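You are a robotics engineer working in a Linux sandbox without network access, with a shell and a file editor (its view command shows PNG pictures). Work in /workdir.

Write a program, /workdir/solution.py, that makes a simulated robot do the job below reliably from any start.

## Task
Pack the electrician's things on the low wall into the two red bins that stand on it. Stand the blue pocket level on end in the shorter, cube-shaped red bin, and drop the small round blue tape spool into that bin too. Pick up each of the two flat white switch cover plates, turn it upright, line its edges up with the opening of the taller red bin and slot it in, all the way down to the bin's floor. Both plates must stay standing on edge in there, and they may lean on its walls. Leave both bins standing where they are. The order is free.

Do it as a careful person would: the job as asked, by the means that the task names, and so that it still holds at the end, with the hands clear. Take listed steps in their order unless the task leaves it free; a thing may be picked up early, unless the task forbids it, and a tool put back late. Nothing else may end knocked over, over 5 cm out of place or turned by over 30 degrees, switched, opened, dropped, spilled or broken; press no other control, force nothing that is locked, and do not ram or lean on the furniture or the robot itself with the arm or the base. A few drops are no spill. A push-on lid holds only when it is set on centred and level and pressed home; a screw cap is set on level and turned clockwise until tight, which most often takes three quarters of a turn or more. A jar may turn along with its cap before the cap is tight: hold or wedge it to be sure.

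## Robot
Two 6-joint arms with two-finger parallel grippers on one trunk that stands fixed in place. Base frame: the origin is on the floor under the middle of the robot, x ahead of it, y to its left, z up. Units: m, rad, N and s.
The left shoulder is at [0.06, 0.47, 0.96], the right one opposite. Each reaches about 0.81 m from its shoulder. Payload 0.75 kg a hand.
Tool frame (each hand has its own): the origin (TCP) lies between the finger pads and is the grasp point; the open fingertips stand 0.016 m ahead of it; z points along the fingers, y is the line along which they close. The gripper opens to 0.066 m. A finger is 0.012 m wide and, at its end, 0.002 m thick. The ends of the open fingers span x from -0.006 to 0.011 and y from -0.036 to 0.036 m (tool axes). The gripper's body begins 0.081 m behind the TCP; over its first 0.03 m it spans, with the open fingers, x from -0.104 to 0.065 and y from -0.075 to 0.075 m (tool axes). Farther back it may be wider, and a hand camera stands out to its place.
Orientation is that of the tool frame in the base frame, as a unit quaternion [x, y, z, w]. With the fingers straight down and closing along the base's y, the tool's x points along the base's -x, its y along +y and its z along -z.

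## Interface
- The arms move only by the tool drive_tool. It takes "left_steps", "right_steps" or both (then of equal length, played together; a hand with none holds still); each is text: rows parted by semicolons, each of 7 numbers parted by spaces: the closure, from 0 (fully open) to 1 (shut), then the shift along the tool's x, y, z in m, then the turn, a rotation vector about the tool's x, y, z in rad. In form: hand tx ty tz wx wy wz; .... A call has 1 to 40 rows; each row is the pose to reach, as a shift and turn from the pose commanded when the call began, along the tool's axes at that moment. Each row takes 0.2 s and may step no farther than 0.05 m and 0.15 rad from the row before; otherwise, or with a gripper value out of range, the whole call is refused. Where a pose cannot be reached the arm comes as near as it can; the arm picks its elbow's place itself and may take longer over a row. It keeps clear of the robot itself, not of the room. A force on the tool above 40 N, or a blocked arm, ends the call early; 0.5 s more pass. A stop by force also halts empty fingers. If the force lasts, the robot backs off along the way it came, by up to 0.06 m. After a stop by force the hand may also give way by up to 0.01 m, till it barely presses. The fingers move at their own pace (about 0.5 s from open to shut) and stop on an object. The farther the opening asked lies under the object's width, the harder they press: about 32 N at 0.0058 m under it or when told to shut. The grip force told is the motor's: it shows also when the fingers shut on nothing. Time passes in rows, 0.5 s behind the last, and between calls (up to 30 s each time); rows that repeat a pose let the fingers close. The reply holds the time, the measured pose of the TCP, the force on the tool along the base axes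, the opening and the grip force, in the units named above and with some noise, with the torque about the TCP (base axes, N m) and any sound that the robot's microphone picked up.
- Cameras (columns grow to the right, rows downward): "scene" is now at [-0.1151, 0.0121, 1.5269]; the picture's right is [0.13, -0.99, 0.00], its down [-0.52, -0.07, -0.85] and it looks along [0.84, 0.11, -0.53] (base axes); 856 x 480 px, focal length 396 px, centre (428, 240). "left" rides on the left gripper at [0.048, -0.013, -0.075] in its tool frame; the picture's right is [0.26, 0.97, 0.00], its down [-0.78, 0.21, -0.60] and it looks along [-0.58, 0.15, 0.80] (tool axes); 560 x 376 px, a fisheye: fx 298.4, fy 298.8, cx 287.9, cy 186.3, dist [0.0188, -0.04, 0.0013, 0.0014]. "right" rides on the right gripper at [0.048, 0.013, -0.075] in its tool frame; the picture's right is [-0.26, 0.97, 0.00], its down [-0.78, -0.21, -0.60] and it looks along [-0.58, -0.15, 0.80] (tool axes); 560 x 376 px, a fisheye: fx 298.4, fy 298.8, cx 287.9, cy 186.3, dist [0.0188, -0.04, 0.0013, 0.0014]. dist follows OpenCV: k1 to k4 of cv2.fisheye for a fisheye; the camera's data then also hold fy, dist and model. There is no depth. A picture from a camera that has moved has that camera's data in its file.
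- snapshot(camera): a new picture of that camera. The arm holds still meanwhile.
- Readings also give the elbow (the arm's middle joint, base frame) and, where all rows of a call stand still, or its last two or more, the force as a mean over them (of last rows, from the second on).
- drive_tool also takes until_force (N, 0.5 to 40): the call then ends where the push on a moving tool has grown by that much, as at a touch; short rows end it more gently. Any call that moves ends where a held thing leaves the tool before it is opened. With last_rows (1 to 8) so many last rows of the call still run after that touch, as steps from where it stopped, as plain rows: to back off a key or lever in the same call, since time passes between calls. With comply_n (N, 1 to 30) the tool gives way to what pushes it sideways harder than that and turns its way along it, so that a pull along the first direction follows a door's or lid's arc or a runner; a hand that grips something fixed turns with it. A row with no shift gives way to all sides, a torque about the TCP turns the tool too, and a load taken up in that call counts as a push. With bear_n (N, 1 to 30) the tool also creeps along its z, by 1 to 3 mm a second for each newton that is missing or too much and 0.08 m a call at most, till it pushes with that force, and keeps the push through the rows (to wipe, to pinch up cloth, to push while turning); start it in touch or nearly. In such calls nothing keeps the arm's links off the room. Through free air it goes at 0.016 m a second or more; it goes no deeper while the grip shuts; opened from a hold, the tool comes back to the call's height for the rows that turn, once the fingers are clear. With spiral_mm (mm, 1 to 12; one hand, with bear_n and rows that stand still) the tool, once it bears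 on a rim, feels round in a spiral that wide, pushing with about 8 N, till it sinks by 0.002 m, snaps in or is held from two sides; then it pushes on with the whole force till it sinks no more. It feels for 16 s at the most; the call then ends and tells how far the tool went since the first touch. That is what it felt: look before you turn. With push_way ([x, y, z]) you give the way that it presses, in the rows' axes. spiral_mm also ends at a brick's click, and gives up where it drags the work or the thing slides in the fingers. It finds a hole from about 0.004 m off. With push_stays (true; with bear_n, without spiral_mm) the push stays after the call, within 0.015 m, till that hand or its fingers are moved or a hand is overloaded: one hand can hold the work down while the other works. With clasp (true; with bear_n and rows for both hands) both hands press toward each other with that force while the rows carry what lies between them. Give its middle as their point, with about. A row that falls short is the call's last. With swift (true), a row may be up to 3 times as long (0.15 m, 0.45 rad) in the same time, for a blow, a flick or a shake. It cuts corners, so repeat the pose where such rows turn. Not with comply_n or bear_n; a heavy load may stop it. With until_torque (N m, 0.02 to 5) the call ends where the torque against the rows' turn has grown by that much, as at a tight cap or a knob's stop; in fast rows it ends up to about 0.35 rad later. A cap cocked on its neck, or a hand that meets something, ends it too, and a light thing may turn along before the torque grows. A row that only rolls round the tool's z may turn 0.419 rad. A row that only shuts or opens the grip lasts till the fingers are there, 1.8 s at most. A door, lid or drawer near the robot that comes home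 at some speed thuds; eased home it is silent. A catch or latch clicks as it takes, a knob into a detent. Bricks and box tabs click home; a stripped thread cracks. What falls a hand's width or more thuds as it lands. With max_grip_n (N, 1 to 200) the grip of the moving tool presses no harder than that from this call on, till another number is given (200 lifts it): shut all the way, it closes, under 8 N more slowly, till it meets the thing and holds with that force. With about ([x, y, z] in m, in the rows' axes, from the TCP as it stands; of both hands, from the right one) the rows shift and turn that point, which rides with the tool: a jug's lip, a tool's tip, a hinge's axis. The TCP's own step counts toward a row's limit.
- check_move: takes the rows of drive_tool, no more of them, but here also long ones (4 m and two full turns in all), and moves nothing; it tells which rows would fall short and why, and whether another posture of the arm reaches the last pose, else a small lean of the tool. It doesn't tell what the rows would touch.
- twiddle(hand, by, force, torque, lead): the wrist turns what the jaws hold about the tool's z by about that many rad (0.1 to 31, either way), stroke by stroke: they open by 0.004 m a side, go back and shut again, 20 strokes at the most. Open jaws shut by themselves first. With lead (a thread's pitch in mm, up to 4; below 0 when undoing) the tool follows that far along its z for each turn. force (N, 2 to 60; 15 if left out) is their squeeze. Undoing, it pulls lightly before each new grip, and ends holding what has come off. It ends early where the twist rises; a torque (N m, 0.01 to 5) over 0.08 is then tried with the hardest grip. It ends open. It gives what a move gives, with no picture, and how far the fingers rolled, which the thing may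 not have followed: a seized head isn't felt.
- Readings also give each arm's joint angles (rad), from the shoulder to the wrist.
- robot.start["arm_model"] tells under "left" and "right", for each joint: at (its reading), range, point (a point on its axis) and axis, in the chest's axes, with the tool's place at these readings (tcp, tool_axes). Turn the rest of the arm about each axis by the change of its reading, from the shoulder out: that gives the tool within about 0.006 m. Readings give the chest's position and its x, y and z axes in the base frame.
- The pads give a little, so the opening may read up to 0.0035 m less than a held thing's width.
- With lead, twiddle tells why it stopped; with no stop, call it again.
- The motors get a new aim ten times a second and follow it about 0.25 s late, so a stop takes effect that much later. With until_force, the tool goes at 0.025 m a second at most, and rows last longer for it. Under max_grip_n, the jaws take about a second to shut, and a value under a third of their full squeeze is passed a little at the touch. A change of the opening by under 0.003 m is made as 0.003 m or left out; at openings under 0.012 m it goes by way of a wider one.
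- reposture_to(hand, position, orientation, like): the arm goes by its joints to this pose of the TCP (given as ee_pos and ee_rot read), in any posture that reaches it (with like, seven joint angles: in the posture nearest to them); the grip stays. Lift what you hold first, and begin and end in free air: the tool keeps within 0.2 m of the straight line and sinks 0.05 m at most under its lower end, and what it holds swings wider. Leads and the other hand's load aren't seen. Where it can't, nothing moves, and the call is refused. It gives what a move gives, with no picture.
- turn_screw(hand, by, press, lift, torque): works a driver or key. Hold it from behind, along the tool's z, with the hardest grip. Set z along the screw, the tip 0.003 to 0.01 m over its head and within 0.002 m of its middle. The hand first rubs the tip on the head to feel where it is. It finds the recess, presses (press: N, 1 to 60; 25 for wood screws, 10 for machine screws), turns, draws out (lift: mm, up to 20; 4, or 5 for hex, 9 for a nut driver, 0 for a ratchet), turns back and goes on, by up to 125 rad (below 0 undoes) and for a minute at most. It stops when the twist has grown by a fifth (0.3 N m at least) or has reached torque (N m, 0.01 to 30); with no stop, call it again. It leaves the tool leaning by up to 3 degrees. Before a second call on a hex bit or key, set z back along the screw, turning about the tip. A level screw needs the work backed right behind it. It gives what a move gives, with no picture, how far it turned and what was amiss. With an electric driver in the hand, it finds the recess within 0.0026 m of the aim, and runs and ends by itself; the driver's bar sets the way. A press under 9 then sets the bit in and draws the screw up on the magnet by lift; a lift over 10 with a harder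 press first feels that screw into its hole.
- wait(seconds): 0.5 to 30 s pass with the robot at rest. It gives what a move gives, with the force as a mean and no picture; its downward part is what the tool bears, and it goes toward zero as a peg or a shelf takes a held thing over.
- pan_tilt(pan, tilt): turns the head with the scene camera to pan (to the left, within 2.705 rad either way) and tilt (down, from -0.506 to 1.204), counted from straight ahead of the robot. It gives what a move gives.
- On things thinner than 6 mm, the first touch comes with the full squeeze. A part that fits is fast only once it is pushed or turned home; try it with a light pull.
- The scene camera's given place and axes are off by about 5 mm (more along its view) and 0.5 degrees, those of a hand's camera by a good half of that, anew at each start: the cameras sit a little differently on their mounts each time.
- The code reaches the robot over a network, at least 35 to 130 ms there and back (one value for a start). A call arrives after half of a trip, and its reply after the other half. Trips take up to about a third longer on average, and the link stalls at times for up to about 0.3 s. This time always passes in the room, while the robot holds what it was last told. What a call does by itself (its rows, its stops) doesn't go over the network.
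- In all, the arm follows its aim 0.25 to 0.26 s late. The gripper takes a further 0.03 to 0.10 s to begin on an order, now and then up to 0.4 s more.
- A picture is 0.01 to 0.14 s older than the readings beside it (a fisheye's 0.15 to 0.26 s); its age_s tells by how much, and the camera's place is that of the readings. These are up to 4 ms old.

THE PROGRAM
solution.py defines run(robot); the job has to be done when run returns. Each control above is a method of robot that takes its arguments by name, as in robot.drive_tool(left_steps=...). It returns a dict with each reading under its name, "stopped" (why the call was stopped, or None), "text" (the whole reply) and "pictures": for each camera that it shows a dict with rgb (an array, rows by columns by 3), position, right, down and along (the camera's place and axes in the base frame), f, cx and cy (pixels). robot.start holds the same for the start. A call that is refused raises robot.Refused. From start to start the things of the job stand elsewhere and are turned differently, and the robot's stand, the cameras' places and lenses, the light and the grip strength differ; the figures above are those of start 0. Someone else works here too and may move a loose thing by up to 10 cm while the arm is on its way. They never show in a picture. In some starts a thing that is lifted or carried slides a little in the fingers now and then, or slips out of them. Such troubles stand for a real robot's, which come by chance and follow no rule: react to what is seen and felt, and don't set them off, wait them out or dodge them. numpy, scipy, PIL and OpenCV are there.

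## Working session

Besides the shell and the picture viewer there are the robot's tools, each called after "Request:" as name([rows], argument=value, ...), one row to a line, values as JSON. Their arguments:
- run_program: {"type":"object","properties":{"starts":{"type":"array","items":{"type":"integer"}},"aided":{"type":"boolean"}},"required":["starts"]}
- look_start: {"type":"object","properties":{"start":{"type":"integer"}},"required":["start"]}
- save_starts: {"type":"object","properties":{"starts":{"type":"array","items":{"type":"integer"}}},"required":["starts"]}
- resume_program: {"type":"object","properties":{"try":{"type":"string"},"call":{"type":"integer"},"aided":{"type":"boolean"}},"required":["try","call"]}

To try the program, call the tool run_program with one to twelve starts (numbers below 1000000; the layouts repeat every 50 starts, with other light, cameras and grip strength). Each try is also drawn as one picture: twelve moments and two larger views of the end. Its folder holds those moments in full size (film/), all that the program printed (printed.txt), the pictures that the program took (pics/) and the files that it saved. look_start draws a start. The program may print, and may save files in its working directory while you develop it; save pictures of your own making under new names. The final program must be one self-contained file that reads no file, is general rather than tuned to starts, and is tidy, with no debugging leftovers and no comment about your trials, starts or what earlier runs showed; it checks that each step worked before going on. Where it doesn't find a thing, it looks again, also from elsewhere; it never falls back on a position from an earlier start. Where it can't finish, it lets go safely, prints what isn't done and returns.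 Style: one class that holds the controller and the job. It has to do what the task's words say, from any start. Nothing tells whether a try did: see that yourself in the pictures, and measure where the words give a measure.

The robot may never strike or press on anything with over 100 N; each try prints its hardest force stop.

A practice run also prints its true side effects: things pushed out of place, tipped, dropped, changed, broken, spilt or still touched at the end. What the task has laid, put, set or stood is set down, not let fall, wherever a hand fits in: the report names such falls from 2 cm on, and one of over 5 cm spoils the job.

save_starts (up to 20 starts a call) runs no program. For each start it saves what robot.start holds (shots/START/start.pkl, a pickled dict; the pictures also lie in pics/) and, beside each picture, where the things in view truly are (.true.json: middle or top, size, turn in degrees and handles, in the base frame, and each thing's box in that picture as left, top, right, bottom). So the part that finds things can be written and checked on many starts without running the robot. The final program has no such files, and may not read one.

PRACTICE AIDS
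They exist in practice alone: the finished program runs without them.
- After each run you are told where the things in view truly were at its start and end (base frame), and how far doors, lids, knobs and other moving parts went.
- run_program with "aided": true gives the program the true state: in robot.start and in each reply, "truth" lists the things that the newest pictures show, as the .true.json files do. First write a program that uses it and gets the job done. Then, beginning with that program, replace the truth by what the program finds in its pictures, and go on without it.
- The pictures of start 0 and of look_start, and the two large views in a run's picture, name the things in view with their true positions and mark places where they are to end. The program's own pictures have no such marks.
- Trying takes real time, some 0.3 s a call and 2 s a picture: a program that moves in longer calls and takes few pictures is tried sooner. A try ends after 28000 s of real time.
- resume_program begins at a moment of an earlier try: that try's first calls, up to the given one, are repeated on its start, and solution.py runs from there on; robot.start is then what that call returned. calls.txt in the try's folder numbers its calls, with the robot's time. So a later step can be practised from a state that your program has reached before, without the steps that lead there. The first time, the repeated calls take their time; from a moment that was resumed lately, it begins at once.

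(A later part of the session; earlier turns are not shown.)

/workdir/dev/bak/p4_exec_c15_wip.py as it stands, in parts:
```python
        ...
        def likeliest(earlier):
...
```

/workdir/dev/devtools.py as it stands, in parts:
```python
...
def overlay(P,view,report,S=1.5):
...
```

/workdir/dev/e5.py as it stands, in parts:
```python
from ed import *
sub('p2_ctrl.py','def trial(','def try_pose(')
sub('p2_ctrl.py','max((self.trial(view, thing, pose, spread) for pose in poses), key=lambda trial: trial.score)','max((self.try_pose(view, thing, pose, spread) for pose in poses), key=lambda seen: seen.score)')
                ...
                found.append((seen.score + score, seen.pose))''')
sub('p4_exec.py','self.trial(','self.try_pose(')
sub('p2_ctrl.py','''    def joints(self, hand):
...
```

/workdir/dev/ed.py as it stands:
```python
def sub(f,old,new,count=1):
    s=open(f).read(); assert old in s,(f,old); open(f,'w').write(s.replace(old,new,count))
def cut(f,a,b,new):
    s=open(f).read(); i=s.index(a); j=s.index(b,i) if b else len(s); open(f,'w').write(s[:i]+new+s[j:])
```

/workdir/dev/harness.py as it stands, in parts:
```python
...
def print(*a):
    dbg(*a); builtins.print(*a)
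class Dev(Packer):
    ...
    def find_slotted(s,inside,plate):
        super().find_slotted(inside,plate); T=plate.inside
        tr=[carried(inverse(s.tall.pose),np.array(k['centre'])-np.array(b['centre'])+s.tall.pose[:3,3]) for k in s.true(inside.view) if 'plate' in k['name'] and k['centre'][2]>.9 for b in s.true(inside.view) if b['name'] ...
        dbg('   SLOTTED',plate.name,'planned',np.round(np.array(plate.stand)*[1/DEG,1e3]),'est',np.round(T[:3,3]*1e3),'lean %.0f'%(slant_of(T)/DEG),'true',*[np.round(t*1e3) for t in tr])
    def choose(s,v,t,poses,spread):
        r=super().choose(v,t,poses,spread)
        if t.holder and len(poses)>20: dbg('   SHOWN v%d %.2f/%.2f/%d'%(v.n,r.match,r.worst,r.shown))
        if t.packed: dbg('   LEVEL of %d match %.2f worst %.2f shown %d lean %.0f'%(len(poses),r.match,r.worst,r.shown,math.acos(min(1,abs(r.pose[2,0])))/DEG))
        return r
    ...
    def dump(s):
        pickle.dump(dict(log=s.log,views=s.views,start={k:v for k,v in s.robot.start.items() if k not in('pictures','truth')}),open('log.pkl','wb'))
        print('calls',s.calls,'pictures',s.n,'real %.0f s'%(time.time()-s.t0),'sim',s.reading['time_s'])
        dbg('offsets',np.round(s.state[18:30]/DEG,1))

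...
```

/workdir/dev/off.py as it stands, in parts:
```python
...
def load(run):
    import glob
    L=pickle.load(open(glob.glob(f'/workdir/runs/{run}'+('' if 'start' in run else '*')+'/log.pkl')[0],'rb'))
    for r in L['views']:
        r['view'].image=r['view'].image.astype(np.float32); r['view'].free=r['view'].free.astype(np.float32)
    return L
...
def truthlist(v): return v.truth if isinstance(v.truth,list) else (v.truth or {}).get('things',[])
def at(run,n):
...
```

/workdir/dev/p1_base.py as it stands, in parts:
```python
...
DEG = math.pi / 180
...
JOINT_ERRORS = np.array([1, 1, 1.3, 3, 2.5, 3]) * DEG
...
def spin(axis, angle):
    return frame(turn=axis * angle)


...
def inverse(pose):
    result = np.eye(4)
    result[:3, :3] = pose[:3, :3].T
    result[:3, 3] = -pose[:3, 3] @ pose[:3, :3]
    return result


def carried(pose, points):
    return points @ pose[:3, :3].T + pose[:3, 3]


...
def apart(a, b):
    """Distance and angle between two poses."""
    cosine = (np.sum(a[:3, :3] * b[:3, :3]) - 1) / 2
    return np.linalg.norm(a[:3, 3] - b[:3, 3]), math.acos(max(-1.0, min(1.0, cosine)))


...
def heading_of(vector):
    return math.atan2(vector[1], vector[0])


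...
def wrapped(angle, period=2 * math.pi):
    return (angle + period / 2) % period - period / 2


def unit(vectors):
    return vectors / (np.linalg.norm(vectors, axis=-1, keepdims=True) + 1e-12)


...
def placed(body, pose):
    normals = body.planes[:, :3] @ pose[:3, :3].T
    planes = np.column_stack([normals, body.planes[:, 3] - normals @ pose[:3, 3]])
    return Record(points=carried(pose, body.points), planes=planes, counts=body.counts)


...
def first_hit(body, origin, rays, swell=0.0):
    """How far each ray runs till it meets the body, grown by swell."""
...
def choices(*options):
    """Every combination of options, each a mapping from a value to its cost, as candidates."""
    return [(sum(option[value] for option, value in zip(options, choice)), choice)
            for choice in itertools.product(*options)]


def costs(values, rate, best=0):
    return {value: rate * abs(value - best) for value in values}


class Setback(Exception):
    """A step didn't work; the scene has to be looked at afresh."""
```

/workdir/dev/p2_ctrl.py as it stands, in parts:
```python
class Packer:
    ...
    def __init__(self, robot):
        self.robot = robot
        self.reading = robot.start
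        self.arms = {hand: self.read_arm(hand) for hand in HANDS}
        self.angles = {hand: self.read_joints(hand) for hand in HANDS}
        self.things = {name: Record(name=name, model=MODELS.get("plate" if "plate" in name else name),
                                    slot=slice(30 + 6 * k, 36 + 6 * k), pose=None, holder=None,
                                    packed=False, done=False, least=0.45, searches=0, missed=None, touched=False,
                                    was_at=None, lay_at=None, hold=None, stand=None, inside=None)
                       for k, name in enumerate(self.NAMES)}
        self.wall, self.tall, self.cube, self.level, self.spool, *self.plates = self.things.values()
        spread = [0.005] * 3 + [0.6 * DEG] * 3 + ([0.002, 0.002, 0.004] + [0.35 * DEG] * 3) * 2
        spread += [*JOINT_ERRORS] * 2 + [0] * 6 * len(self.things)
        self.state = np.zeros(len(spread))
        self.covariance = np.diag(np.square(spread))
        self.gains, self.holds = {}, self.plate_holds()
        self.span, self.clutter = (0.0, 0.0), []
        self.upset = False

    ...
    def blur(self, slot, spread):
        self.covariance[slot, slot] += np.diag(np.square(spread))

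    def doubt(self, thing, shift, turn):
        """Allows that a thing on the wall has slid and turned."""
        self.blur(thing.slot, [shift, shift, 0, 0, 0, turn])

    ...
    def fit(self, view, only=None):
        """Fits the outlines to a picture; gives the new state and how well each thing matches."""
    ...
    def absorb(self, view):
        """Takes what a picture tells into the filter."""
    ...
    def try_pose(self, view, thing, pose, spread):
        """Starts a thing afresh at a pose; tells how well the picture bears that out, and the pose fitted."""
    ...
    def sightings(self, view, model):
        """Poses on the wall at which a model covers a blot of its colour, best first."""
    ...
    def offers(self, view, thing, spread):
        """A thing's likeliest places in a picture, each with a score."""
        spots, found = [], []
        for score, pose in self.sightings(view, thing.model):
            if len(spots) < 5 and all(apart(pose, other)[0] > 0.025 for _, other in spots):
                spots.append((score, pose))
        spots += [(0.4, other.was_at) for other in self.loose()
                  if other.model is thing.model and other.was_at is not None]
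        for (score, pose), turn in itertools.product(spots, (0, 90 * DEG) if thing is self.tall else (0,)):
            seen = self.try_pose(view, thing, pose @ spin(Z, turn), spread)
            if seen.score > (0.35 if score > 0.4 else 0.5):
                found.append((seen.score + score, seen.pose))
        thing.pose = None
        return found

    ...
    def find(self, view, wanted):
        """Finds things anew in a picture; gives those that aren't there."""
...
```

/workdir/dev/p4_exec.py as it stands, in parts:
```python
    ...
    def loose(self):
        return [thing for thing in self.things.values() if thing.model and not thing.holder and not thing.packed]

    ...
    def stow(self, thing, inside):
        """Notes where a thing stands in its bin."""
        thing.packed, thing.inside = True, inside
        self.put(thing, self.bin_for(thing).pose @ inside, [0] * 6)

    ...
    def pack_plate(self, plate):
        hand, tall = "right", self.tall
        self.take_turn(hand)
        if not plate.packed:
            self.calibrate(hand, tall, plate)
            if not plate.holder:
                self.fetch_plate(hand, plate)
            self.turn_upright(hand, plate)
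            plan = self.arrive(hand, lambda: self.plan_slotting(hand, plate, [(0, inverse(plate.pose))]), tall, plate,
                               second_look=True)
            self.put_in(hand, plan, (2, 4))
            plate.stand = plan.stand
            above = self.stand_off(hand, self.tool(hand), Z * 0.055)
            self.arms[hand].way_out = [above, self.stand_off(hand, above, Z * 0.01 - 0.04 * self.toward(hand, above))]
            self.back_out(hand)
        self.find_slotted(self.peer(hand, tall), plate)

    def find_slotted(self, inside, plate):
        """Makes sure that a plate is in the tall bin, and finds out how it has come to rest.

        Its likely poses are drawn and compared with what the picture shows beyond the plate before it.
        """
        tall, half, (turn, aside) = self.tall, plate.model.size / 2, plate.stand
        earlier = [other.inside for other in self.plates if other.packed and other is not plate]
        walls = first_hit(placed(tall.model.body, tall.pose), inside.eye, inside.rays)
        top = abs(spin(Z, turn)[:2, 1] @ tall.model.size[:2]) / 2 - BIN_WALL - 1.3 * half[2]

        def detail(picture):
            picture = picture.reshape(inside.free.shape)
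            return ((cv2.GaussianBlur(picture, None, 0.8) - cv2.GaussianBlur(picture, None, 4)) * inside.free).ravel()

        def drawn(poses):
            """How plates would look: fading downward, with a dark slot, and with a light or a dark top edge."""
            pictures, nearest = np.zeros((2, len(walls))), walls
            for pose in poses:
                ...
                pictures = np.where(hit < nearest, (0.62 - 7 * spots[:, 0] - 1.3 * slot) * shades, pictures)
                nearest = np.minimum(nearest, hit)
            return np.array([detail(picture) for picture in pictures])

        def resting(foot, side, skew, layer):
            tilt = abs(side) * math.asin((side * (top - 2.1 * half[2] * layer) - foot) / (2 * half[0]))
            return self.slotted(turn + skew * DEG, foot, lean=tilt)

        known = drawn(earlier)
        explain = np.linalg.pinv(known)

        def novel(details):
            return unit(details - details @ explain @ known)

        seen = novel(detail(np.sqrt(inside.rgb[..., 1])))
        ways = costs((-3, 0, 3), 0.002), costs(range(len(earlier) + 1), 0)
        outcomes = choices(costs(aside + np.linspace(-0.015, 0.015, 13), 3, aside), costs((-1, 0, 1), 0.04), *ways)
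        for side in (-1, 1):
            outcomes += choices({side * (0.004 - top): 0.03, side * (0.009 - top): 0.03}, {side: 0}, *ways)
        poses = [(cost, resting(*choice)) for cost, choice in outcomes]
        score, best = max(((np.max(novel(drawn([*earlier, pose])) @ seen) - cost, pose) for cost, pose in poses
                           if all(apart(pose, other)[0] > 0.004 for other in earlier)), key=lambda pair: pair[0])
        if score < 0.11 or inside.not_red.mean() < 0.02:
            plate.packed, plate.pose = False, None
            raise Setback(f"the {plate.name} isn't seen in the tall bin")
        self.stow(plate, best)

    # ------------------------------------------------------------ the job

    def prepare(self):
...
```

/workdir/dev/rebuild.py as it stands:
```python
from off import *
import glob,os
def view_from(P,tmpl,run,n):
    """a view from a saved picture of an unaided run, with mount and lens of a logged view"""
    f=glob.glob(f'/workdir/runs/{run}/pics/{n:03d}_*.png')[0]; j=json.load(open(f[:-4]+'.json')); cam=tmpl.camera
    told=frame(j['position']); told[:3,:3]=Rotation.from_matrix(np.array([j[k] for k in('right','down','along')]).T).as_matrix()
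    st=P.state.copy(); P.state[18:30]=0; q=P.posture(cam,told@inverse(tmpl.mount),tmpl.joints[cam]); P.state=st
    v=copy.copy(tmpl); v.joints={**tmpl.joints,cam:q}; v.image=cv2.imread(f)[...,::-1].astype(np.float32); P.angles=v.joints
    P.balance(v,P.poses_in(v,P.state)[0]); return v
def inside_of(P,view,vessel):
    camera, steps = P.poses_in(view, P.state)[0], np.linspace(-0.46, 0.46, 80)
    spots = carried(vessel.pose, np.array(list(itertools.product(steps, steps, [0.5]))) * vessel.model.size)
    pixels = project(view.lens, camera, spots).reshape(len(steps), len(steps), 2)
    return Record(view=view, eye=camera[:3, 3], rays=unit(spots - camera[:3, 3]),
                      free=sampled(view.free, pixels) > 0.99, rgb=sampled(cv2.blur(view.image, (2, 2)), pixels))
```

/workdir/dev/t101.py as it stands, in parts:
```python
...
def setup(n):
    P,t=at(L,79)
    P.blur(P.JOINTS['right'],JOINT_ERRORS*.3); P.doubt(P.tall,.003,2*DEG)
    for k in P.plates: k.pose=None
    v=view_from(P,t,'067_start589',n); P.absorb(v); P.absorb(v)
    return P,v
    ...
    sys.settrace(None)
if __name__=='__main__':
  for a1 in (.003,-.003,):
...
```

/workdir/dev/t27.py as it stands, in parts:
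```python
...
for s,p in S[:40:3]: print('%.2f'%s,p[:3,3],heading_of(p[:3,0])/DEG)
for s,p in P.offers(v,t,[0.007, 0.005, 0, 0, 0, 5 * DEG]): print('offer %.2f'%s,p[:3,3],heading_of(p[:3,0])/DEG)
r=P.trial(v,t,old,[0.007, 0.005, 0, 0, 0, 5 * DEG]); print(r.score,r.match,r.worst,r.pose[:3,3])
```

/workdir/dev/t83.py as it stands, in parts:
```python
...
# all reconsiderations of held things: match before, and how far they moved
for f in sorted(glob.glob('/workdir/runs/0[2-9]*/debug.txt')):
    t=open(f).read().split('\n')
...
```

```bash
cd /workdir/dev; python3 - <<'E'
from ed import *
f='p4_exec.py'
cut(f,'''        Its likely poses are drawn and compared''','''        walls = first_hit(placed(tall.model.body''','''        Its likely poses are drawn and compared with what the picture shows beyond the plate
        before it, which stands as it did or has been tipped against a wall.
        """
        tall, half, (turn, aside) = self.tall, plate.model.size / 2, plate.stand
        first = next((other for other in self.plates if other.packed and other is not plate), None)
''')
cut(f,'''        known = drawn(earlier)
        explain''','''
    # ------------------------------------------------------------ the job''','''        def likeliest(doubt, earlier):
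            """The plate's pose and how well it explains the rest of the picture, and how well all the plates fit."""
            known = drawn(earlier)
            explain = np.linalg.pinv(known)

            def novel(details):
                return unit(details - details @ explain @ known)

            score, pose = max(((np.max(novel(drawn([*earlier, pose])) @ novel(seen)) - cost, pose)
                               for cost, pose in poses if all(apart(pose, other)[0] > 0.004 for other in earlier)),
                              key=lambda pair: pair[0])
            return Record(score=score, poses=[pose, *earlier],
                          match=np.max(unit(drawn([*earlier, pose])) @ unit(seen)) - doubt)

        seen, square = detail(np.sqrt(inside.rgb[..., 1])), -wrapped(turn / DEG, 90)
        ways = costs((-3, 0, 3, round(square)), 0.002), costs(range(2 if first else 1), 0)
        outcomes = choices(costs(aside + np.linspace(-0.015, 0.015, 13), 3, aside), costs((-1, 0, 1), 0.04), *ways)
        for side in (-1, 1):
            outcomes += choices({side * (0.004 - top): 0.03, side * (0.009 - top): 0.03}, {side: 0}, *ways)
        poses = [(cost, resting(*choice)) for cost, choice in outcomes]
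        found = [likeliest(0, [first.inside] if first else [])]
        if first:
            foot = carried(spin(Z, -turn) @ first.inside, X * half[0])[1]
            found += [likeliest(0.05, [resting(foot, side, square, 0)]) for side in (-1, 1)]
        best = max(found, key=lambda guess: guess.match)
        if best.score < 0.11 or inside.not_red.mean() < 0.02:
            plate.packed, plate.pose = False, None
            raise Setback(f"the {plate.name} isn't seen in the tall bin")
        for thing, pose in zip((plate, first), best.poses):
            self.stow(thing, pose)
''')
E
cat > t103.py <<'E'
from rebuild import *
import re,time
def full_inside(P,v):
    s=inside_of(P,v,P.tall); red,green,blue=cv2.split(cv2.blur(s.rgb,(3,3)))
    s.not_red=(s.free&((green>.55*(red+5))|(blue>red))).ravel(); return s
def call(P,s,p):
    out={}
    def tr(fr,ev,arg):
        if fr.f_code.co_name=='find_slotted':
            def r(fr,ev,arg):
                if ev=='return': out.update(found=fr.f_locals.get('found'))
                return r
            return r
    sys.settrace(tr); t0=time.time()
    try: P.find_slotted(s,p)
    except Setback as e: pass
    sys.settrace(None)
    return [(float(g.score),float(g.match),[x.tolist() for x in g.poses]) for g in out['found']]
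if __name__=='__main__':
  res=[]
  runs=sorted(r for r in glob.glob('../runs/0*') if r.split('/')[-1]>='033' and os.path.exists(r+'/debug.txt') and 'SLOTTED' in open(r+'/debug.txt').read())
  for run in runs[int(sys.argv[1])::2]:
    ns=[int(n) for n in re.findall(r'TRUTH v(\d+) \[.*\(\'(?:switch|tall)',open(run+'/debug.txt').read())]; run=run.split('/')[-1]
    try: L=load(run)
    except Exception: continue
    for n in ns:
      try:
        P,v=at(L,n); ps=[p for p in P.plates if p.packed]
        prev=[r for r in L['views'] if r['n']==n-1][0]; p=[p for p in ps if prev['things'][p.name][1]]
        if not p: continue
        p=p[0]; P.absorb(v); s=full_inside(P,v); tl=truthlist(v)
        tr=[carried(inverse(P.tall.pose),np.array(k['centre'])-np.array(b['centre'])+P.tall.pose[:3,3]).tolist() for k in tl if 'plate' in k['name'] and k['centre'][2]>.9 for b in tl if b['name']=='tall parts bin' and 'centre' in b]
        if len(ps)==2: res.append(dict(run=run,n=n,kind='pos',found=call(P,s,p),true=tr,turn=p.stand[0]))
        else:
            res.append(dict(run=run,n=n,kind='first',found=call(P,s,p),true=tr,turn=p.stand[0]))
            if not p.packed: continue
            o=[q for q in P.plates if q is not p][0]; I=p.inside; foot=carried(spin(Z,-p.stand[0])@I,X*.057)[1]
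            for sg in (-1,1):
                p.inside=I; o.packed=True; o.stand=(p.stand[0],foot+sg*.013)
                res.append(dict(run=run,n=n,kind='neg',found=call(P,s,o),true=tr,turn=p.stand[0]))
      except Exception as e: print(run,n,'ERR',repr(e))
  json.dump(res,open(f'/tmp/slot{sys.argv[1]}.json','w'))
E
export OMP_NUM_THREADS=1 OPENBLAS_NUM_THREADS=1; (python3 t103.py 0 > /tmp/s0.txt 2>&1 &  python3 t103.py 1 > /tmp/s1.txt 2>&1; wait); cat /tmp/s0.txt /tmp/s1.txt
```

```text
(no output)
```

```bash
cd /workdir/dev; cat > t104.py <<'E'
import json,numpy as np
R=json.load(open('/tmp/slot0.json'))+json.load(open('/tmp/slot1.json'))
for kind in ('first','pos','neg'):
    S=[r for r in R if r['kind']==kind]
    old=np.array([r['found'][0][0] for r in S]); k=[int(np.argmax([g[1] for g in r['found']])) for r in S]; new=np.array([r['found'][i][0] for r,i in zip(S,k)])
    print(kind,len(S),'old',np.round(np.percentile(old,[0,2,10,50,90,98,100]),3),'new',np.round(np.percentile(new,[0,2,10,50,90,98,100]),3),'tipped',sum(i>0 for i in k),'over .11',(old>.11).sum(),(new>.11).sum())
    for r,i in zip(S,k):
        if i>0:
            ax=np.array([-np.sin(r['turn']),np.cos(r['turn']),0])
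            f=lambda g:[(round(np.array(p)[:3,3]@ax*1e3),round(p[2][3]*1e3)) for p in g[2]]
            print('  ',r['run'],r['n'],'old %.2f/%.2f'%tuple(r['found'][0][:2]),f(r['found'][0]),'new %.2f/%.2f'%tuple(r['found'][i][:2]),f(r['found'][i]),'true',[(round(np.array(t)@ax*1e3),round(t[2]*1e3)) for t in r['true']])
E
python3 t104.py
cat > t105.py <<'E'
from t101 import *
from t103 import call
P,v=setup(278); a,b=P.plates; a.packed=b.packed=False; P.find_slotted(full_inside(P,v),b); I=b.inside
P,v=setup(392); s=full_inside(P,v)
for t2,a2 in itertools.product((-7,-4,4),(.016,-.012)):
    a,b=P.plates; b.inside=I; b.packed=True; a.stand=(t2*DEG,a2)
    print(t2,a2,[(round(g[0],2),round(g[1],2),[(round(p[1][3]*1e3),round(p[2][3]*1e3)) for p in g[2]]) for g in call(P,s,a)])
E
python3 t105.py
```

```text
first 90 old [0.469 0.591 0.639 0.754 0.845 0.875 0.898] new [0.469 0.591 0.639 0.754 0.845 0.875 0.898] tipped 0 over .11 90 90
pos 90 old [0.145 0.214 0.266 0.659 0.754 0.781 0.807] new [0.145 0.214 0.298 0.659 0.754 0.781 0.807] tipped 2 over .11 90 90
   033_start27 99 old 0.26/0.27 [(7, -11), (3, -6)] new 0.31/0.34 [(9, -10), (18, -9)] true [(20, -8), (10, -9)]
   046_start98 65 old 0.30/0.26 [(-14, -14), (1, -6)] new 0.51/0.54 [(-10, -13), (-21, -11)] true [(-20, -10), (-9, -11)]
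neg 180 old [-0.02   0.002  0.032  0.081  0.209  0.276  0.429] new [-0.004  0.02   0.04   0.102  0.776  0.831  0.856] tipped 62 over .11 62 89
   033_start125 51 old 0.23/0.51 [(-8, -6), (-3, -6)] new 0.77/0.53 [(-4, -6), (-18, -9)] true [(-4, -6)]
   033_start128 38 old 0.24/0.51 [(0, -6), (8, -6)] new 0.67/0.57 [(7, -6), (-20, -14)] true [(6, -6)]
   033_start128 38 old 0.07/0.48 [(33, -6), (8, -6)] new 0.62/0.53 [(6, -6), (-20, -14)] true [(6, -6)]
   034_start123 46 old 0.43/0.26 [(11, -6), (3, -6)] new 0.72/0.47 [(3, -6), (20, -9)] true [(3, -6)]
   034_start27 56 old 0.21/0.58 [(6, -6), (1, -6)] new 0.83/0.58 [(1, -6), (-17, -9)] true [(1, -6)]
   035_start154 56 old 0.10/0.46 [(-3, -6), (3, -6)] new 0.79/0.48 [(2, -6), (20, -9)] true [(2, -6)]
   035_start160 46 old 0.07/0.39 [(-12, -6), (1, -6)] new 0.68/0.42 [(2, -6), (21, -10)] true [(1, -6)]
   035_start160 46 old 0.10/0.42 [(8, -6), (1, -6)] new 0.77/0.48 [(1, -6), (21, -10)] true [(1, -6)]
   036_start166 39 old 0.07/0.45 [(-2, -6), (6, -6)] new 0.70/0.46 [(5, -6), (-18, -11)] true [(5, -6)]
   036_start168 39 old -0.00/0.42 [(22, -7), (-3, -6)] new 0.62/0.43 [(-3, -6), (-20, -9)] true [(-3, -6)]
   037_start163 51 old 0.13/0.02 [(5, -6), (-3, -6)] new 0.51/0.40 [(2, -6), (15, -10)] true [(-3, -6)]
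   037_start172 55 old 0.21/0.19 [(5, -6), (-3, -6)] new 0.74/0.48 [(-3, -6), (-21, -9)] true [(-3, -6)]
   037_start175 56 old 0.07/0.44 [(-9, -6), (-3, -6)] new 0.71/0.50 [(-4, -6), (-18, -9)] true [(-3, -6)]
   037_start177 55 old 0.16/0.43 [(-5, -6), (1, -6)] new 0.80/0.53 [(0, -6), (-18, -10)] true [(1, -6)]
   037_start179 67 old 0.37/0.54 [(8, -6), (3, -6)] new 0.84/0.57 [(3, -6), (-21, -12)] true [(4, -6)]
   037_start220 55 old 0.09/0.49 [(12, -6), (0, -6)] new 0.79/0.51 [(0, -6), (-21, -10)] true [(-1, -6)]
   039_start30 38 old 0.08/0.39 [(8, -6), (3, -6)] new 0.70/0.43 [(3, -6), (20, -9)] true [(2, -6)]
   043_start80 38 old 0.19/0.44 [(8, -6), (3, -6)] new 0.72/0.45 [(3, -6), (20, -9)] true [(2, -6)]
   043_start88 39 old 0.06/0.37 [(-10, -6), (-2, -6)] new 0.75/0.48 [(0, -6), (19, -11)] true [(-1, -6)]
   044_start120 53 old 0.09/0.47 [(10, -6), (0, -6)] new 0.76/0.50 [(-3, -6), (-21, -10)] true [(-2, -6)]
   044_start163 49 old 0.02/0.43 [(22, -7), (0, -6)] new 0.54/0.45 [(5, -6), (18, -10)] true [(-1, -6)]
   044_start184 42 old 0.09/0.47 [(-4, -17), (1, -6)] new 0.73/0.48 [(1, -6), (19, -10)] true [(1, -6)]
   044_start252 57 old 0.14/0.46 [(10, -6), (0, -6)] new 0.72/0.47 [(0, -6), (-19, -10)] true [(-1, -6)]
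   044_start254 52 old 0.13/0.45 [(8, -6), (3, -6)] new 0.77/0.47 [(3, -6), (20, -9)] true [(2, -6)]
   047_start105 39 old 0.05/0.32 [(5, -7), (-3, -6)] new 0.82/0.53 [(-3, -6), (-21, -9)] true [(-4, -6)]
   047_start128 38 old 0.21/0.12 [(5, -6), (0, -6)] new 0.69/0.60 [(0, -6), (-23, -11)] true [(0, -6)]
   047_start29 58 old 0.23/0.29 [(5, -6), (-3, -6)] new 0.79/0.59 [(-3, -6), (-20, -9)] true [(-3, -6)]
   047_start86 51 old 0.04/0.46 [(17, -6), (2, -6)] new 0.69/0.47 [(2, -6), (-19, -11)] true [(1, -6)]
   059_start507 46 old 0.29/0.34 [(-2, -6), (3, -6)] new 0.81/0.53 [(2, -6), (20, -9)] true [(2, -6)]
   063_start163 50 old 0.00/0.40 [(22, -7), (0, -6)] new 0.65/0.43 [(0, -6), (-19, -10)] true [(-1, -6)]
   063_start507 50 old 0.21/0.34 [(8, -6), (3, -6)] new 0.70/0.44 [(3, -6), (22, -10)] true [(2, -6)]
   033_start120 69 old 0.11/0.39 [(-8, -6), (0, -6)] new 0.75/0.50 [(-1, -6), (-21, -10)] true [(-2, -6)]
   033_start120 69 old 0.11/0.48 [(10, -6), (0, -6)] new 0.80/0.53 [(-3, -6), (-21, -10)] true [(-2, -6)]
   033_start126 58 old 0.14/0.42 [(-5, -6), (3, -6)] new 0.86/0.55 [(2, -6), (23, -10)] true [(3, -6)]
   033_start27 80 old 0.18/0.38 [(-5, -6), (3, -6)] new 0.79/0.55 [(2, -6), (-15, -10)] true [(3, -6)]
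   034_start165 38 old 0.26/0.36 [(-5, -6), (3, -6)] new 0.83/0.54 [(2, -6), (22, -10)] true [(2, -6)]
   035_start153 46 old 0.15/0.43 [(-8, -6), (0, -6)] new 0.65/0.45 [(-1, -6), (-21, -10)] true [(-2, -6)]
   035_start153 46 old 0.04/0.18 [(5, -6), (0, -6)] new 0.54/0.35 [(0, -6), (20, -10)] true [(-2, -6)]
   035_start155 41 old -0.02/0.40 [(12, -6), (0, -6)] new 0.75/0.51 [(0, -6), (-20, -10)] true [(-1, -6)]
   035_start157 50 old 0.39/0.28 [(11, -6), (3, -6)] new 0.82/0.47 [(3, -6), (-17, -10)] true [(4, -6)]
   035_start161 50 old 0.16/0.23 [(-5, -6), (3, -6)] new 0.73/0.48 [(2, -6), (20, -9)] true [(3, -6)]
   036_start167 40 old 0.25/0.31 [(-6, -7), (2, -6)] new 0.70/0.41 [(-1, -6), (-18, -10)] true [(-2, -6)]
   036_start169 53 old 0.19/0.17 [(5, -6), (-3, -6)] new 0.67/0.43 [(-3, -6), (-20, -9)] true [(-2, -6)]
   036_start171 46 old 0.14/0.47 [(-8, -6), (-3, -6)] new 0.80/0.54 [(-4, -6), (-18, -9)] true [(-3, -6)]
   036_start171 46 old 0.06/0.49 [(-4, -15), (-3, -6)] new 0.73/0.52 [(-3, -6), (-18, -9)] true [(-3, -6)]
   036_start173 46 old 0.19/0.35 [(11, -6), (3, -6)] new 0.80/0.46 [(3, -6), (-17, -10)] true [(2, -6)]
   037_start174 39 old 0.09/0.50 [(-9, -6), (-3, -6)] new 0.82/0.57 [(-4, -6), (-18, -9)] true [(-3, -6)]
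   037_start176 54 old 0.13/0.42 [(-5, -6), (3, -6)] new 0.84/0.55 [(2, -6), (-20, -11)] true [(3, -6)]
   037_start178 43 old 0.12/0.12 [(2, -6), (-3, -6)] new 0.70/0.60 [(-2, -6), (-24, -11)] true [(-3, -6)]
   037_start222 50 old 0.23/0.26 [(5, -7), (-3, -6)] new 0.75/0.49 [(-3, -6), (-21, -9)] true [(-2, -6)]
   039_start37 41 old 0.17/0.37 [(-8, -6), (0, -6)] new 0.67/0.40 [(-1, -6), (-19, -10)] true [(-2, -6)]
   043_start81 47 old 0.27/0.16 [(2, -6), (-3, -6)] new 0.68/0.45 [(-3, -6), (-20, -9)] true [(-2, -6)]
   043_start83 40 old 0.15/0.47 [(0, -6), (6, -6)] new 0.76/0.50 [(5, -6), (21, -9)] true [(5, -6)]
   043_start85 54 old 0.09/0.14 [(-8, -6), (-3, -6)] new 0.68/0.44 [(-3, -6), (20, -11)] true [(-4, -6)]
   044_start134 38 old 0.06/0.45 [(-10, -6), (1, -6)] new 0.71/0.45 [(0, -6), (21, -10)] true [(2, -6)]
   044_start251 39 old 0.02/0.33 [(5, -6), (0, -6)] new 0.80/0.54 [(0, -6), (-20, -10)] true [(-1, -6)]
   044_start253 48 old 0.06/0.39 [(10, -6), (0, -6)] new 0.64/0.41 [(-2, -6), (-21, -10)] true [(-2, -6)]
   044_start84 43 old 0.19/0.18 [(-5, -6), (3, -6)] new 0.69/0.45 [(2, -6), (20, -9)] true [(2, -6)]
   047_start148 43 old 0.15/0.10 [(-14, -6), (-5, -6)] new 0.63/0.43 [(-6, -6), (-24, -10)] true [(-6, -6)]
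   047_start90 38 old 0.04/0.40 [(27, -6), (0, -6)] new 0.59/0.41 [(0, -6), (-17, -9)] true [(-1, -6)]
   063_start128 38 old 0.17/0.57 [(-8, -6), (0, -6)] new 0.70/0.60 [(-1, -6), (-23, -11)] true [(-1, -6)]
   063_start510 38 old 0.08/0.29 [(-7, -6), (1, -6)] new 0.77/0.46 [(0, -6), (21, -10)] true [(1, -6)]
-7 0.016 [(0.11, 0.13, [(2, -24), (3, -6)]), (0.18, 0.06, [(2, -24), (-20, -11)]), (0.15, -0.08, [(27, -9), (23, -10)])]
-7 -0.012 [(0.11, 0.13, [(2, -24), (3, -6)]), (0.18, 0.06, [(2, -24), (-20, -11)]), (0.1, 0.05, [(11, -13), (23, -10)])]
-4 0.016 [(0.17, 0.19, [(2, -17), (3, -6)]), (0.21, 0.08, [(2, -17), (-19, -11)]), (0.13, 0.11, [(31, -6), (22, -10)])]
-4 -0.012 [(0.21, 0.24, [(8, -13), (3, -6)]), (0.21, 0.08, [(2, -17), (-19, -11)]), (0.12, 0.09, [(10, -12), (22, -10)])]
4 0.016 [(0.21, 0.22, [(4, -15), (3, -6)]), (0.21, 0.13, [(4, -15), (-15, -10)]), (0.11, 0.26, [(31, -6), (18, -9)])]
4 -0.012 [(0.23, 0.23, [(11, -11), (3, -6)]), (0.23, 0.15, [(11, -11), (-15, -10)]), (0.18, 0.27, [(10, -12), (18, -9)])]
```

```bash
cd /workdir/dev; cp p4_exec.py bak/p4_exec_c15_tipped.py; cp bak/p4_exec_c14.py p4_exec.py; cat > t106.py <<'E'
from rebuild import *
import re,time
from t103 import full_inside
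if __name__=='__main__':
  res=[]
  runs=sorted(r for r in glob.glob('../runs/0*') if r.split('/')[-1]>='033' and os.path.exists(r+'/debug.txt') and 'SLOTTED' in open(r+'/debug.txt').read())
  for run in runs[int(sys.argv[1])::2]:
    ns=[int(n) for n in re.findall(r'TRUTH v(\d+) \[.*\(\'(?:switch|tall)',open(run+'/debug.txt').read())]; run=run.split('/')[-1]
    try: L=load(run)
    except Exception: continue
    looks=[]
    for n in ns:
        P,v=at(L,n); ps=[p for p in P.plates if p.packed]
        P.absorb(v); s=full_inside(P,v); looks.append(dict(n=n,count=len(ps),rgb=s.rgb,free=s.free,not_red=s.not_red,eye=carried(inverse(P.tall.pose),s.eye),tall=P.tall.pose))
    res.append((run,looks))
  pickle.dump(res,open(f'/tmp/looks{sys.argv[1]}.pkl','wb'))
E
export OMP_NUM_THREADS=1 OPENBLAS_NUM_THREADS=1; (python3 t106.py 0 > /tmp/s0.txt 2>&1 &  python3 t106.py 1 > /tmp/s1.txt 2>&1; wait); cat /tmp/s0.txt /tmp/s1.txt
cat > t107.py <<'E'
import pickle,cv2,numpy as np
R=pickle.load(open('/tmp/looks0.pkl','rb'))+pickle.load(open('/tmp/looks1.pkl','rb'))
def det(l,lo=.8,hi=4):
    p=np.sqrt(l['rgb'][...,1]); return ((cv2.GaussianBlur(p,None,lo)-cv2.GaussianBlur(p,None,hi))*l['free']).astype(np.float32)
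def same(a,b,m=3,**k):
    return cv2.matchTemplate(det(a,**k),det(b,**k)[m:-m,m:-m],cv2.TM_CCOEFF_NORMED).max()
if __name__=='__main__':
  out=[]
  for run,ls in R:
    for a,b in zip(ls,ls[1:]):
        out.append((same(a,b),run,a['n'],b['n'],a['count'],b['count'],np.linalg.norm(a['eye']-b['eye'])*1e3,a['not_red'].mean(),b['not_red'].mean(),a,b))
  out.sort(key=lambda o:-o[0])
  print(np.percentile([o[0] for o in out],[0,10,50,90,100]))
  for o in out[:14]: print('%.2f %s %d %d counts %d %d eye %.0f notred %.2f %.2f'%o[:9])
  t=[np.vstack([cv2.resize((255*(l['rgb'][...,::-1]/255).clip(0,1)**.6).astype(np.uint8),None,fx=2,fy=2) for l in o[9:]]) for o in out[:10]]
  cv2.imwrite('/tmp/a.png',np.hstack(t))
E
python3 t107.py
```

```text
[0.06399336 0.56783984 0.67381987 0.82798593 0.89395171]
0.89 043_start80 38 61 counts 1 2 eye 1 notred 0.08 0.32
0.89 063_start510 38 62 counts 1 2 eye 2 notred 0.07 0.32
0.88 034_start129 61 90 counts 1 2 eye 1 notred 0.07 0.27
0.88 034_start27 56 75 counts 1 2 eye 1 notred 0.07 0.28
0.88 037_start175 56 84 counts 1 2 eye 3 notred 0.07 0.37
0.87 035_start157 50 89 counts 1 2 eye 1 notred 0.06 0.29
0.86 063_start54 60 87 counts 1 2 eye 0 notred 0.07 0.38
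0.84 034_start123 46 69 counts 1 2 eye 2 notred 0.07 0.31
0.83 037_start163 51 79 counts 1 2 eye 1 notred 0.09 0.43
0.83 036_start151 49 77 counts 1 2 eye 5 notred 0.08 0.31
0.82 033_start128 38 53 counts 1 2 eye 16 notred 0.11 0.32
0.82 035_start158 42 61 counts 1 2 eye 3 notred 0.07 0.39
0.80 043_start85 54 80 counts 1 2 eye 2 notred 0.08 0.34
0.78 043_start89 58 88 counts 1 2 eye 2 notred 0.11 0.34
```

View /tmp/a.png

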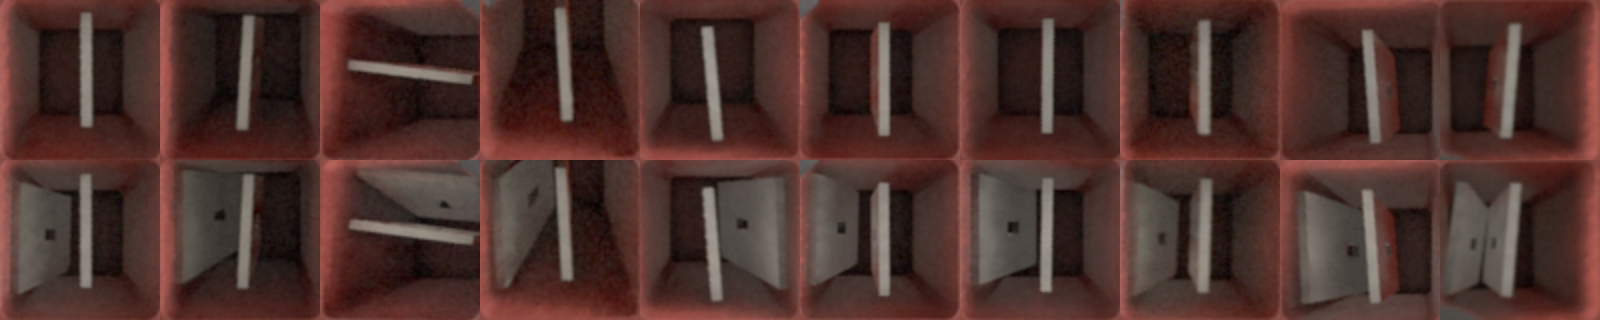

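```bash
cd /workdir/dev; cat > t108.py <<'E'
from t107 import *
out=[]
for run,ls in R:
    for a,b in zip(ls,ls[1:]):
        A=a['not_red'].reshape(80,80).astype(np.uint8); B=b['not_red'].reshape(80,80)
        new=(B&(cv2.dilate(A,np.ones((3,3),np.uint8))==0)).mean(); diff=(B!=A).mean()
        out.append((new,run,a['n'],b['n'],a['count'],b['count'],diff,a['not_red'].mean(),b['not_red'].mean(),same(a,b),a,b))
out.sort(key=lambda o:o[0])
print(np.percentile([o[0] for o in out],[0,10,50,90,100]), np.percentile([o[6] for o in out],[0,10,50,90,100]))
for o in out[:14]: print('%.3f %s %d %d counts %d %d diff %.3f notred %.2f %.2f same %.2f'%o[:10])
def tile(l):
    im=cv2.resize((255*(l['rgb'][...,::-1]/255).clip(0,1)**.6).astype(np.uint8),None,fx=2,fy=2)
    m=cv2.resize(l['not_red'].reshape(80,80).astype(np.uint8)*255,None,fx=2,fy=2); return np.vstack([im,np.dstack([m]*3)])
cv2.imwrite('/tmp/a.png',np.hstack([np.vstack([tile(l) for l in o[10:]]) for o in out[:10]]))
E
python3 t108.py
```

```text
[0.0403125  0.09289063 0.1490625  0.24651563 0.36234375] [0.05921875 0.10848438 0.16515625 0.28579688 0.40578125]
0.040 046_start48 71 86 counts 1 2 diff 0.059 notred 0.10 0.15 same 0.65
0.050 036_start167 40 68 counts 1 2 diff 0.070 notred 0.10 0.17 same 0.78
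0.055 036_start170 52 80 counts 1 2 diff 0.075 notred 0.07 0.15 same 0.48
0.059 047_start90 38 61 counts 1 2 diff 0.072 notred 0.11 0.17 same 0.75
0.067 063_start128 38 54 counts 1 2 diff 0.090 notred 0.07 0.16 same 0.72
0.071 036_start163 78 110 counts 1 2 diff 0.107 notred 0.12 0.19 same 0.78
0.076 035_start152 47 67 counts 1 2 diff 0.091 notred 0.09 0.18 same 0.77
0.087 037_start179 67 90 counts 1 2 diff 0.096 notred 0.07 0.17 same 0.65
0.089 035_start155 41 65 counts 1 2 diff 0.104 notred 0.07 0.18 same 0.59
0.093 034_start165 38 61 counts 1 2 diff 0.111 notred 0.08 0.19 same 0.58
0.093 035_start161 50 81 counts 1 2 diff 0.113 notred 0.08 0.19 same 0.62
0.096 047_start48 38 57 counts 1 2 diff 0.109 notred 0.26 0.36 same 0.47
0.098 033_start109 44 60 counts 1 2 diff 0.118 notred 0.08 0.19 same 0.73
0.100 063_start507 50 81 counts 1 2 diff 0.113 notred 0.06 0.17 same 0.66
```

View /tmp/a.png

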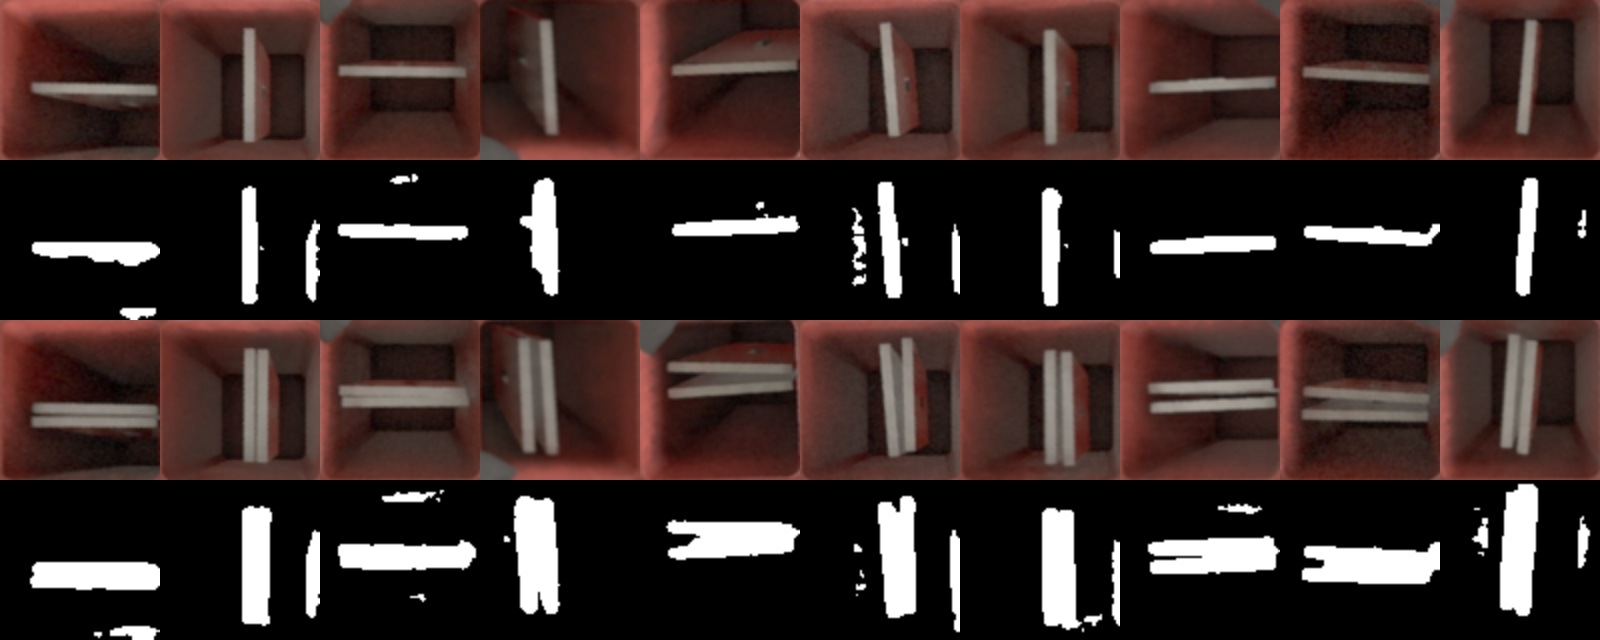

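```bash
cd /workdir/dev; cat > t109.py <<'E'
from t101 import *
tiles=[]
for n in (424,427,469):
    P,t=at(L,79); P.blur(P.JOINTS['right'],JOINT_ERRORS*.3); P.doubt(P.tall,.003,2*DEG)
    a,b=P.plates; a.pose=None; a.packed=False; a.was_at=None
    v=view_from(P,t,'067_start589',n); P.absorb(v)
    print(n,[(round(s,2),p[:2,3]*1e3) for s,p in P.sightings(v,a.model)[:4]],'wall',P.wall.pose[0,3])
    for s,p in P.offers(v,a,[0.007, 0.005, 0, 0, 0, 5 * DEG]):
        q=P.try_pose(v,a,p,[.001,.001,0,0,0,DEG]); print('   offer %.2f'%s,p[:2,3]*1e3,round(heading_of(p[:3,0])/DEG),'match %.2f worst %.2f shown %d'%(q.match,q.worst,q.shown))
    a.pose=None; P.find(v,[a]); tiles.append(overlay(P,v,P.fit(v).report,1.0))
cv2.imwrite('/tmp/a.png',np.hstack(tiles))
E
python3 t109.py
```

```text
424 [] wall 0.5127591055466775
427 [(np.float32(0.42), array([ 517.32, -335.28]))] wall 0.5127686981080907
   offer 0.78 [ 519.1  -335.28] 90 match 0.41 worst 0.09 shown 75
469 [(np.float32(0.42), array([ 517.33, -335.33]))] wall 0.512769167965485
   offer 0.78 [ 519.57 -335.33] 90 match 0.41 worst 0.09 shown 75
```

View /tmp/a.png

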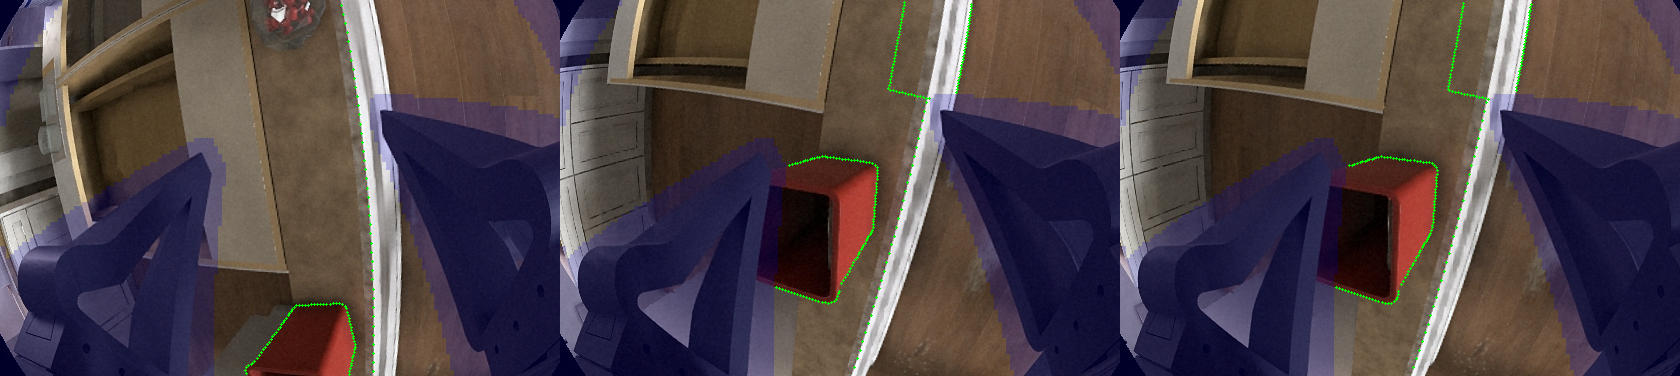

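```bash
cd /workdir/dev; cat > t110.py <<'E'
from rebuild import *
runs=sorted(r for r in glob.glob('../runs/0*') if r.split('/')[-1]>='043' and os.path.exists(r+'/debug.txt') and 'SLOTTED' in open(r+'/debug.txt').read())
res=[]
for run in runs[int(sys.argv[1])::2]:
    run=run.split('/')[-1]; L=load(run); done=set()
    for r in L['views']:
        cam=r['view'].camera
        if r['n']<4 or cam=='scene' or any(h for p,h in r['things'].values()): continue
        k=(cam,sum(c==cam for c,_ in done))
        if k[1]>=2: continue
        done.add(k)
        P,v=at(L,r['n']); P.absorb(v); rep=P.fit(v).report
        for t in P.loose():
            if t.pose is None or rep[t.name].shown<15: continue
            if t.model.colour=='red': continue
            true=t.pose.copy(); cov=P.covariance.copy(); spread=[0.007, 0.005, 0, 0, 0, 5 * DEG]
            others=[o.pose for o in P.loose() if o.model is t.model and o.pose is not None]
            spots=[]
            for s,p in P.sightings(v,t.model):
                if len(spots)<5 and all(apart(p,o)[0]>.025 for _,o in spots): spots.append((s,p))
            for s,p in spots:
                q=P.try_pose(v,t,p,spread)
                if q.score>.35: res.append((t.name.split()[-1],bool(min(apart(q.pose,o)[0] for o in others)<.012),float(s),float(q.score),float(q.worst),int(q.shown),run,r['n']))
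            t.pose=true; P.covariance=cov
json.dump(res,open(f'/tmp/off{sys.argv[1]}.json','w'))
E
export OMP_NUM_THREADS=1 OPENBLAS_NUM_THREADS=1; (python3 t110.py 0 > /tmp/s0.txt 2>&1 &  python3 t110.py 1 > /tmp/s1.txt 2>&1; wait); tail -3 /tmp/s0.txt /tmp/s1.txt; python3 - <<'E'
import json,numpy as np
R=json.load(open('/tmp/off0.json'))+json.load(open('/tmp/off1.json'))
for name in ('plate','level','spool'):
    for real in (True,False):
        S=[r for r in R if r[0]==name and r[1]==real]
        if S: print(name,real,len(S),'blot',np.round(np.percentile([r[2] for r in S],[0,5,50,95,100]),2),'score',np.round(np.percentile([r[3] for r in S],[0,5,50,95,100]),2),'worst',np.round(np.percentile([r[4] for r in S],[0,5,50,95,100]),2))
E
```

```text
plate True 286 blot [0.43 0.63 0.82 0.93 0.97] score [0.49 0.72 0.85 0.9  0.91] worst [0.35 0.66 0.95 0.99 1.  ]
plate False 75 blot [0.4  0.4  0.42 0.49 0.56] score [0.35 0.36 0.4  0.55 0.76] worst [0.07 0.14 0.36 0.52 0.69]
level True 27 blot [0.4  0.41 0.44 0.6  0.66] score [0.53 0.56 0.81 0.91 0.91] worst [0.57 0.6  0.91 0.95 0.98]
level False 5 blot [0.41 0.42 0.45 0.49 0.49] score [0.48 0.49 0.62 0.65 0.65] worst [0.13 0.13 0.17 0.22 0.23]
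spool True 8 blot [0.75 0.76 0.79 0.9  0.91] score [0.75 0.75 0.76 0.76 0.76] worst [0.89 0.9  0.93 0.95 0.95]tail: option used in invalid context -- 3
```

```bash
cd /workdir/dev; python3 - <<'E'
from ed import *
f='p2_ctrl.py'
sub(f,'''        """A thing's likeliest places in a picture, each with a score."""''','''        """A thing's likeliest places in a picture, each with a score; from near by, its whole outline has to fit."""''')
sub(f,'''            if seen.score > (0.35 if score > 0.4 else 0.5):
''','''            if seen.score > (0.35 if score > 0.4 else 0.5) and (view.camera == "scene" or seen.worst > 0.55):
''')
sub(f,'''was_at=None, lay_at=None, hold=None, stand=None, inside=None)''','''was_at=None, lay_at=None, hold=None, stand=None, inside=None, patch=None)''')
f='p4_exec.py'
sub(f,'''        Its likely poses are drawn and compared with what the picture shows beyond the plate before it.
        """
        tall, half, (turn, aside) = self.tall, plate.model.size / 2, plate.stand
        earlier = [other.inside for other in self.plates if other.packed and other is not plate]
''','''        Its likely poses are drawn and compared with what the picture shows beyond the plate before it.
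        Where it has tipped that one, they fit poorly, and a new pale patch has to tell that it is there.
        """
        tall, half, (turn, aside) = self.tall, plate.model.size / 2, plate.stand
        first = next((other for other in self.plates if other.packed and other is not plate), None)
        earlier = [first.inside] if first else []
''')
sub(f,'''        ways = costs((-3, 0, 3), 0.002), costs(range(len(earlier) + 1), 0)
''','''        ways = costs((-3, 0, 3, -round(wrapped(turn / DEG, 90))), 0.002), costs(range(len(earlier) + 1), 0)
''')
sub(f,'''        if score < 0.11 or inside.not_red.mean() < 0.02:
            plate.packed, plate.pose = False, None
            raise Setback(f"the {plate.name} isn't seen in the tall bin")
        self.stow(plate, best)
''','''        paler = first and np.mean(inside.not_red & ~first.patch) > 0.02
        if score < 0.22 and not paler or inside.not_red.mean() < 0.02:
            plate.packed, plate.pose = False, None
            raise Setback(f"the {plate.name} isn't seen in the tall bin")
        plate.patch = cv2.dilate(np.uint8(inside.not_red.reshape(inside.free.shape)), None).ravel() > 0
        self.stow(plate, best)
''')
E
grep -n "\.packed" p*.py | grep -v p4_old
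```

```text
p2_ctrl.py:476:                if not any(thing is other for other in only) if only else thing.packed and thing is not self.level:
p2_ctrl.py:526:            if thing.packed and thing is not self.level and self.tall.pose is not None:
p3_job.py:186:        away = unit((rim - self.level.pose[:3, 3]) * [1, 1, 0]) if self.level.packed else np.zeros(3)
p3_job.py:236:        first = next((other for other in self.plates if other.packed), None)
p4_exec.py:9:        return [thing for thing in self.things.values() if thing.model and not thing.holder and not thing.packed]
p4_exec.py:63:            if thing.packed:
p4_exec.py:68:        thing.packed, thing.inside = True, inside
p4_exec.py:331:        if not level.packed:
p4_exec.py:374:                level.packed, level.done, level.pose = False, False, None
p4_exec.py:390:        if spool.holder == "right" or not (spool.holder or spool.packed or self.plan_spool(hand, spool.pose)):
p4_exec.py:393:        if not spool.packed:
p4_exec.py:403:        if self.level.packed:
p4_exec.py:408:            spool.packed = False
p4_exec.py:481:        if not plate.packed:
p4_exec.py:502:        first = next((other for other in self.plates if other.packed and other is not plate), None)
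p4_exec.py:543:            plate.packed, plate.pose = False, None
p4_exec.py:590:            thing.packed = True  # It may have fallen into its bin, which is looked into next.
p4_exec.py:592:            if needed.pose is None and not needed.packed:
p4_exec.py:623:            if not (thing.done and thing.packed):
```

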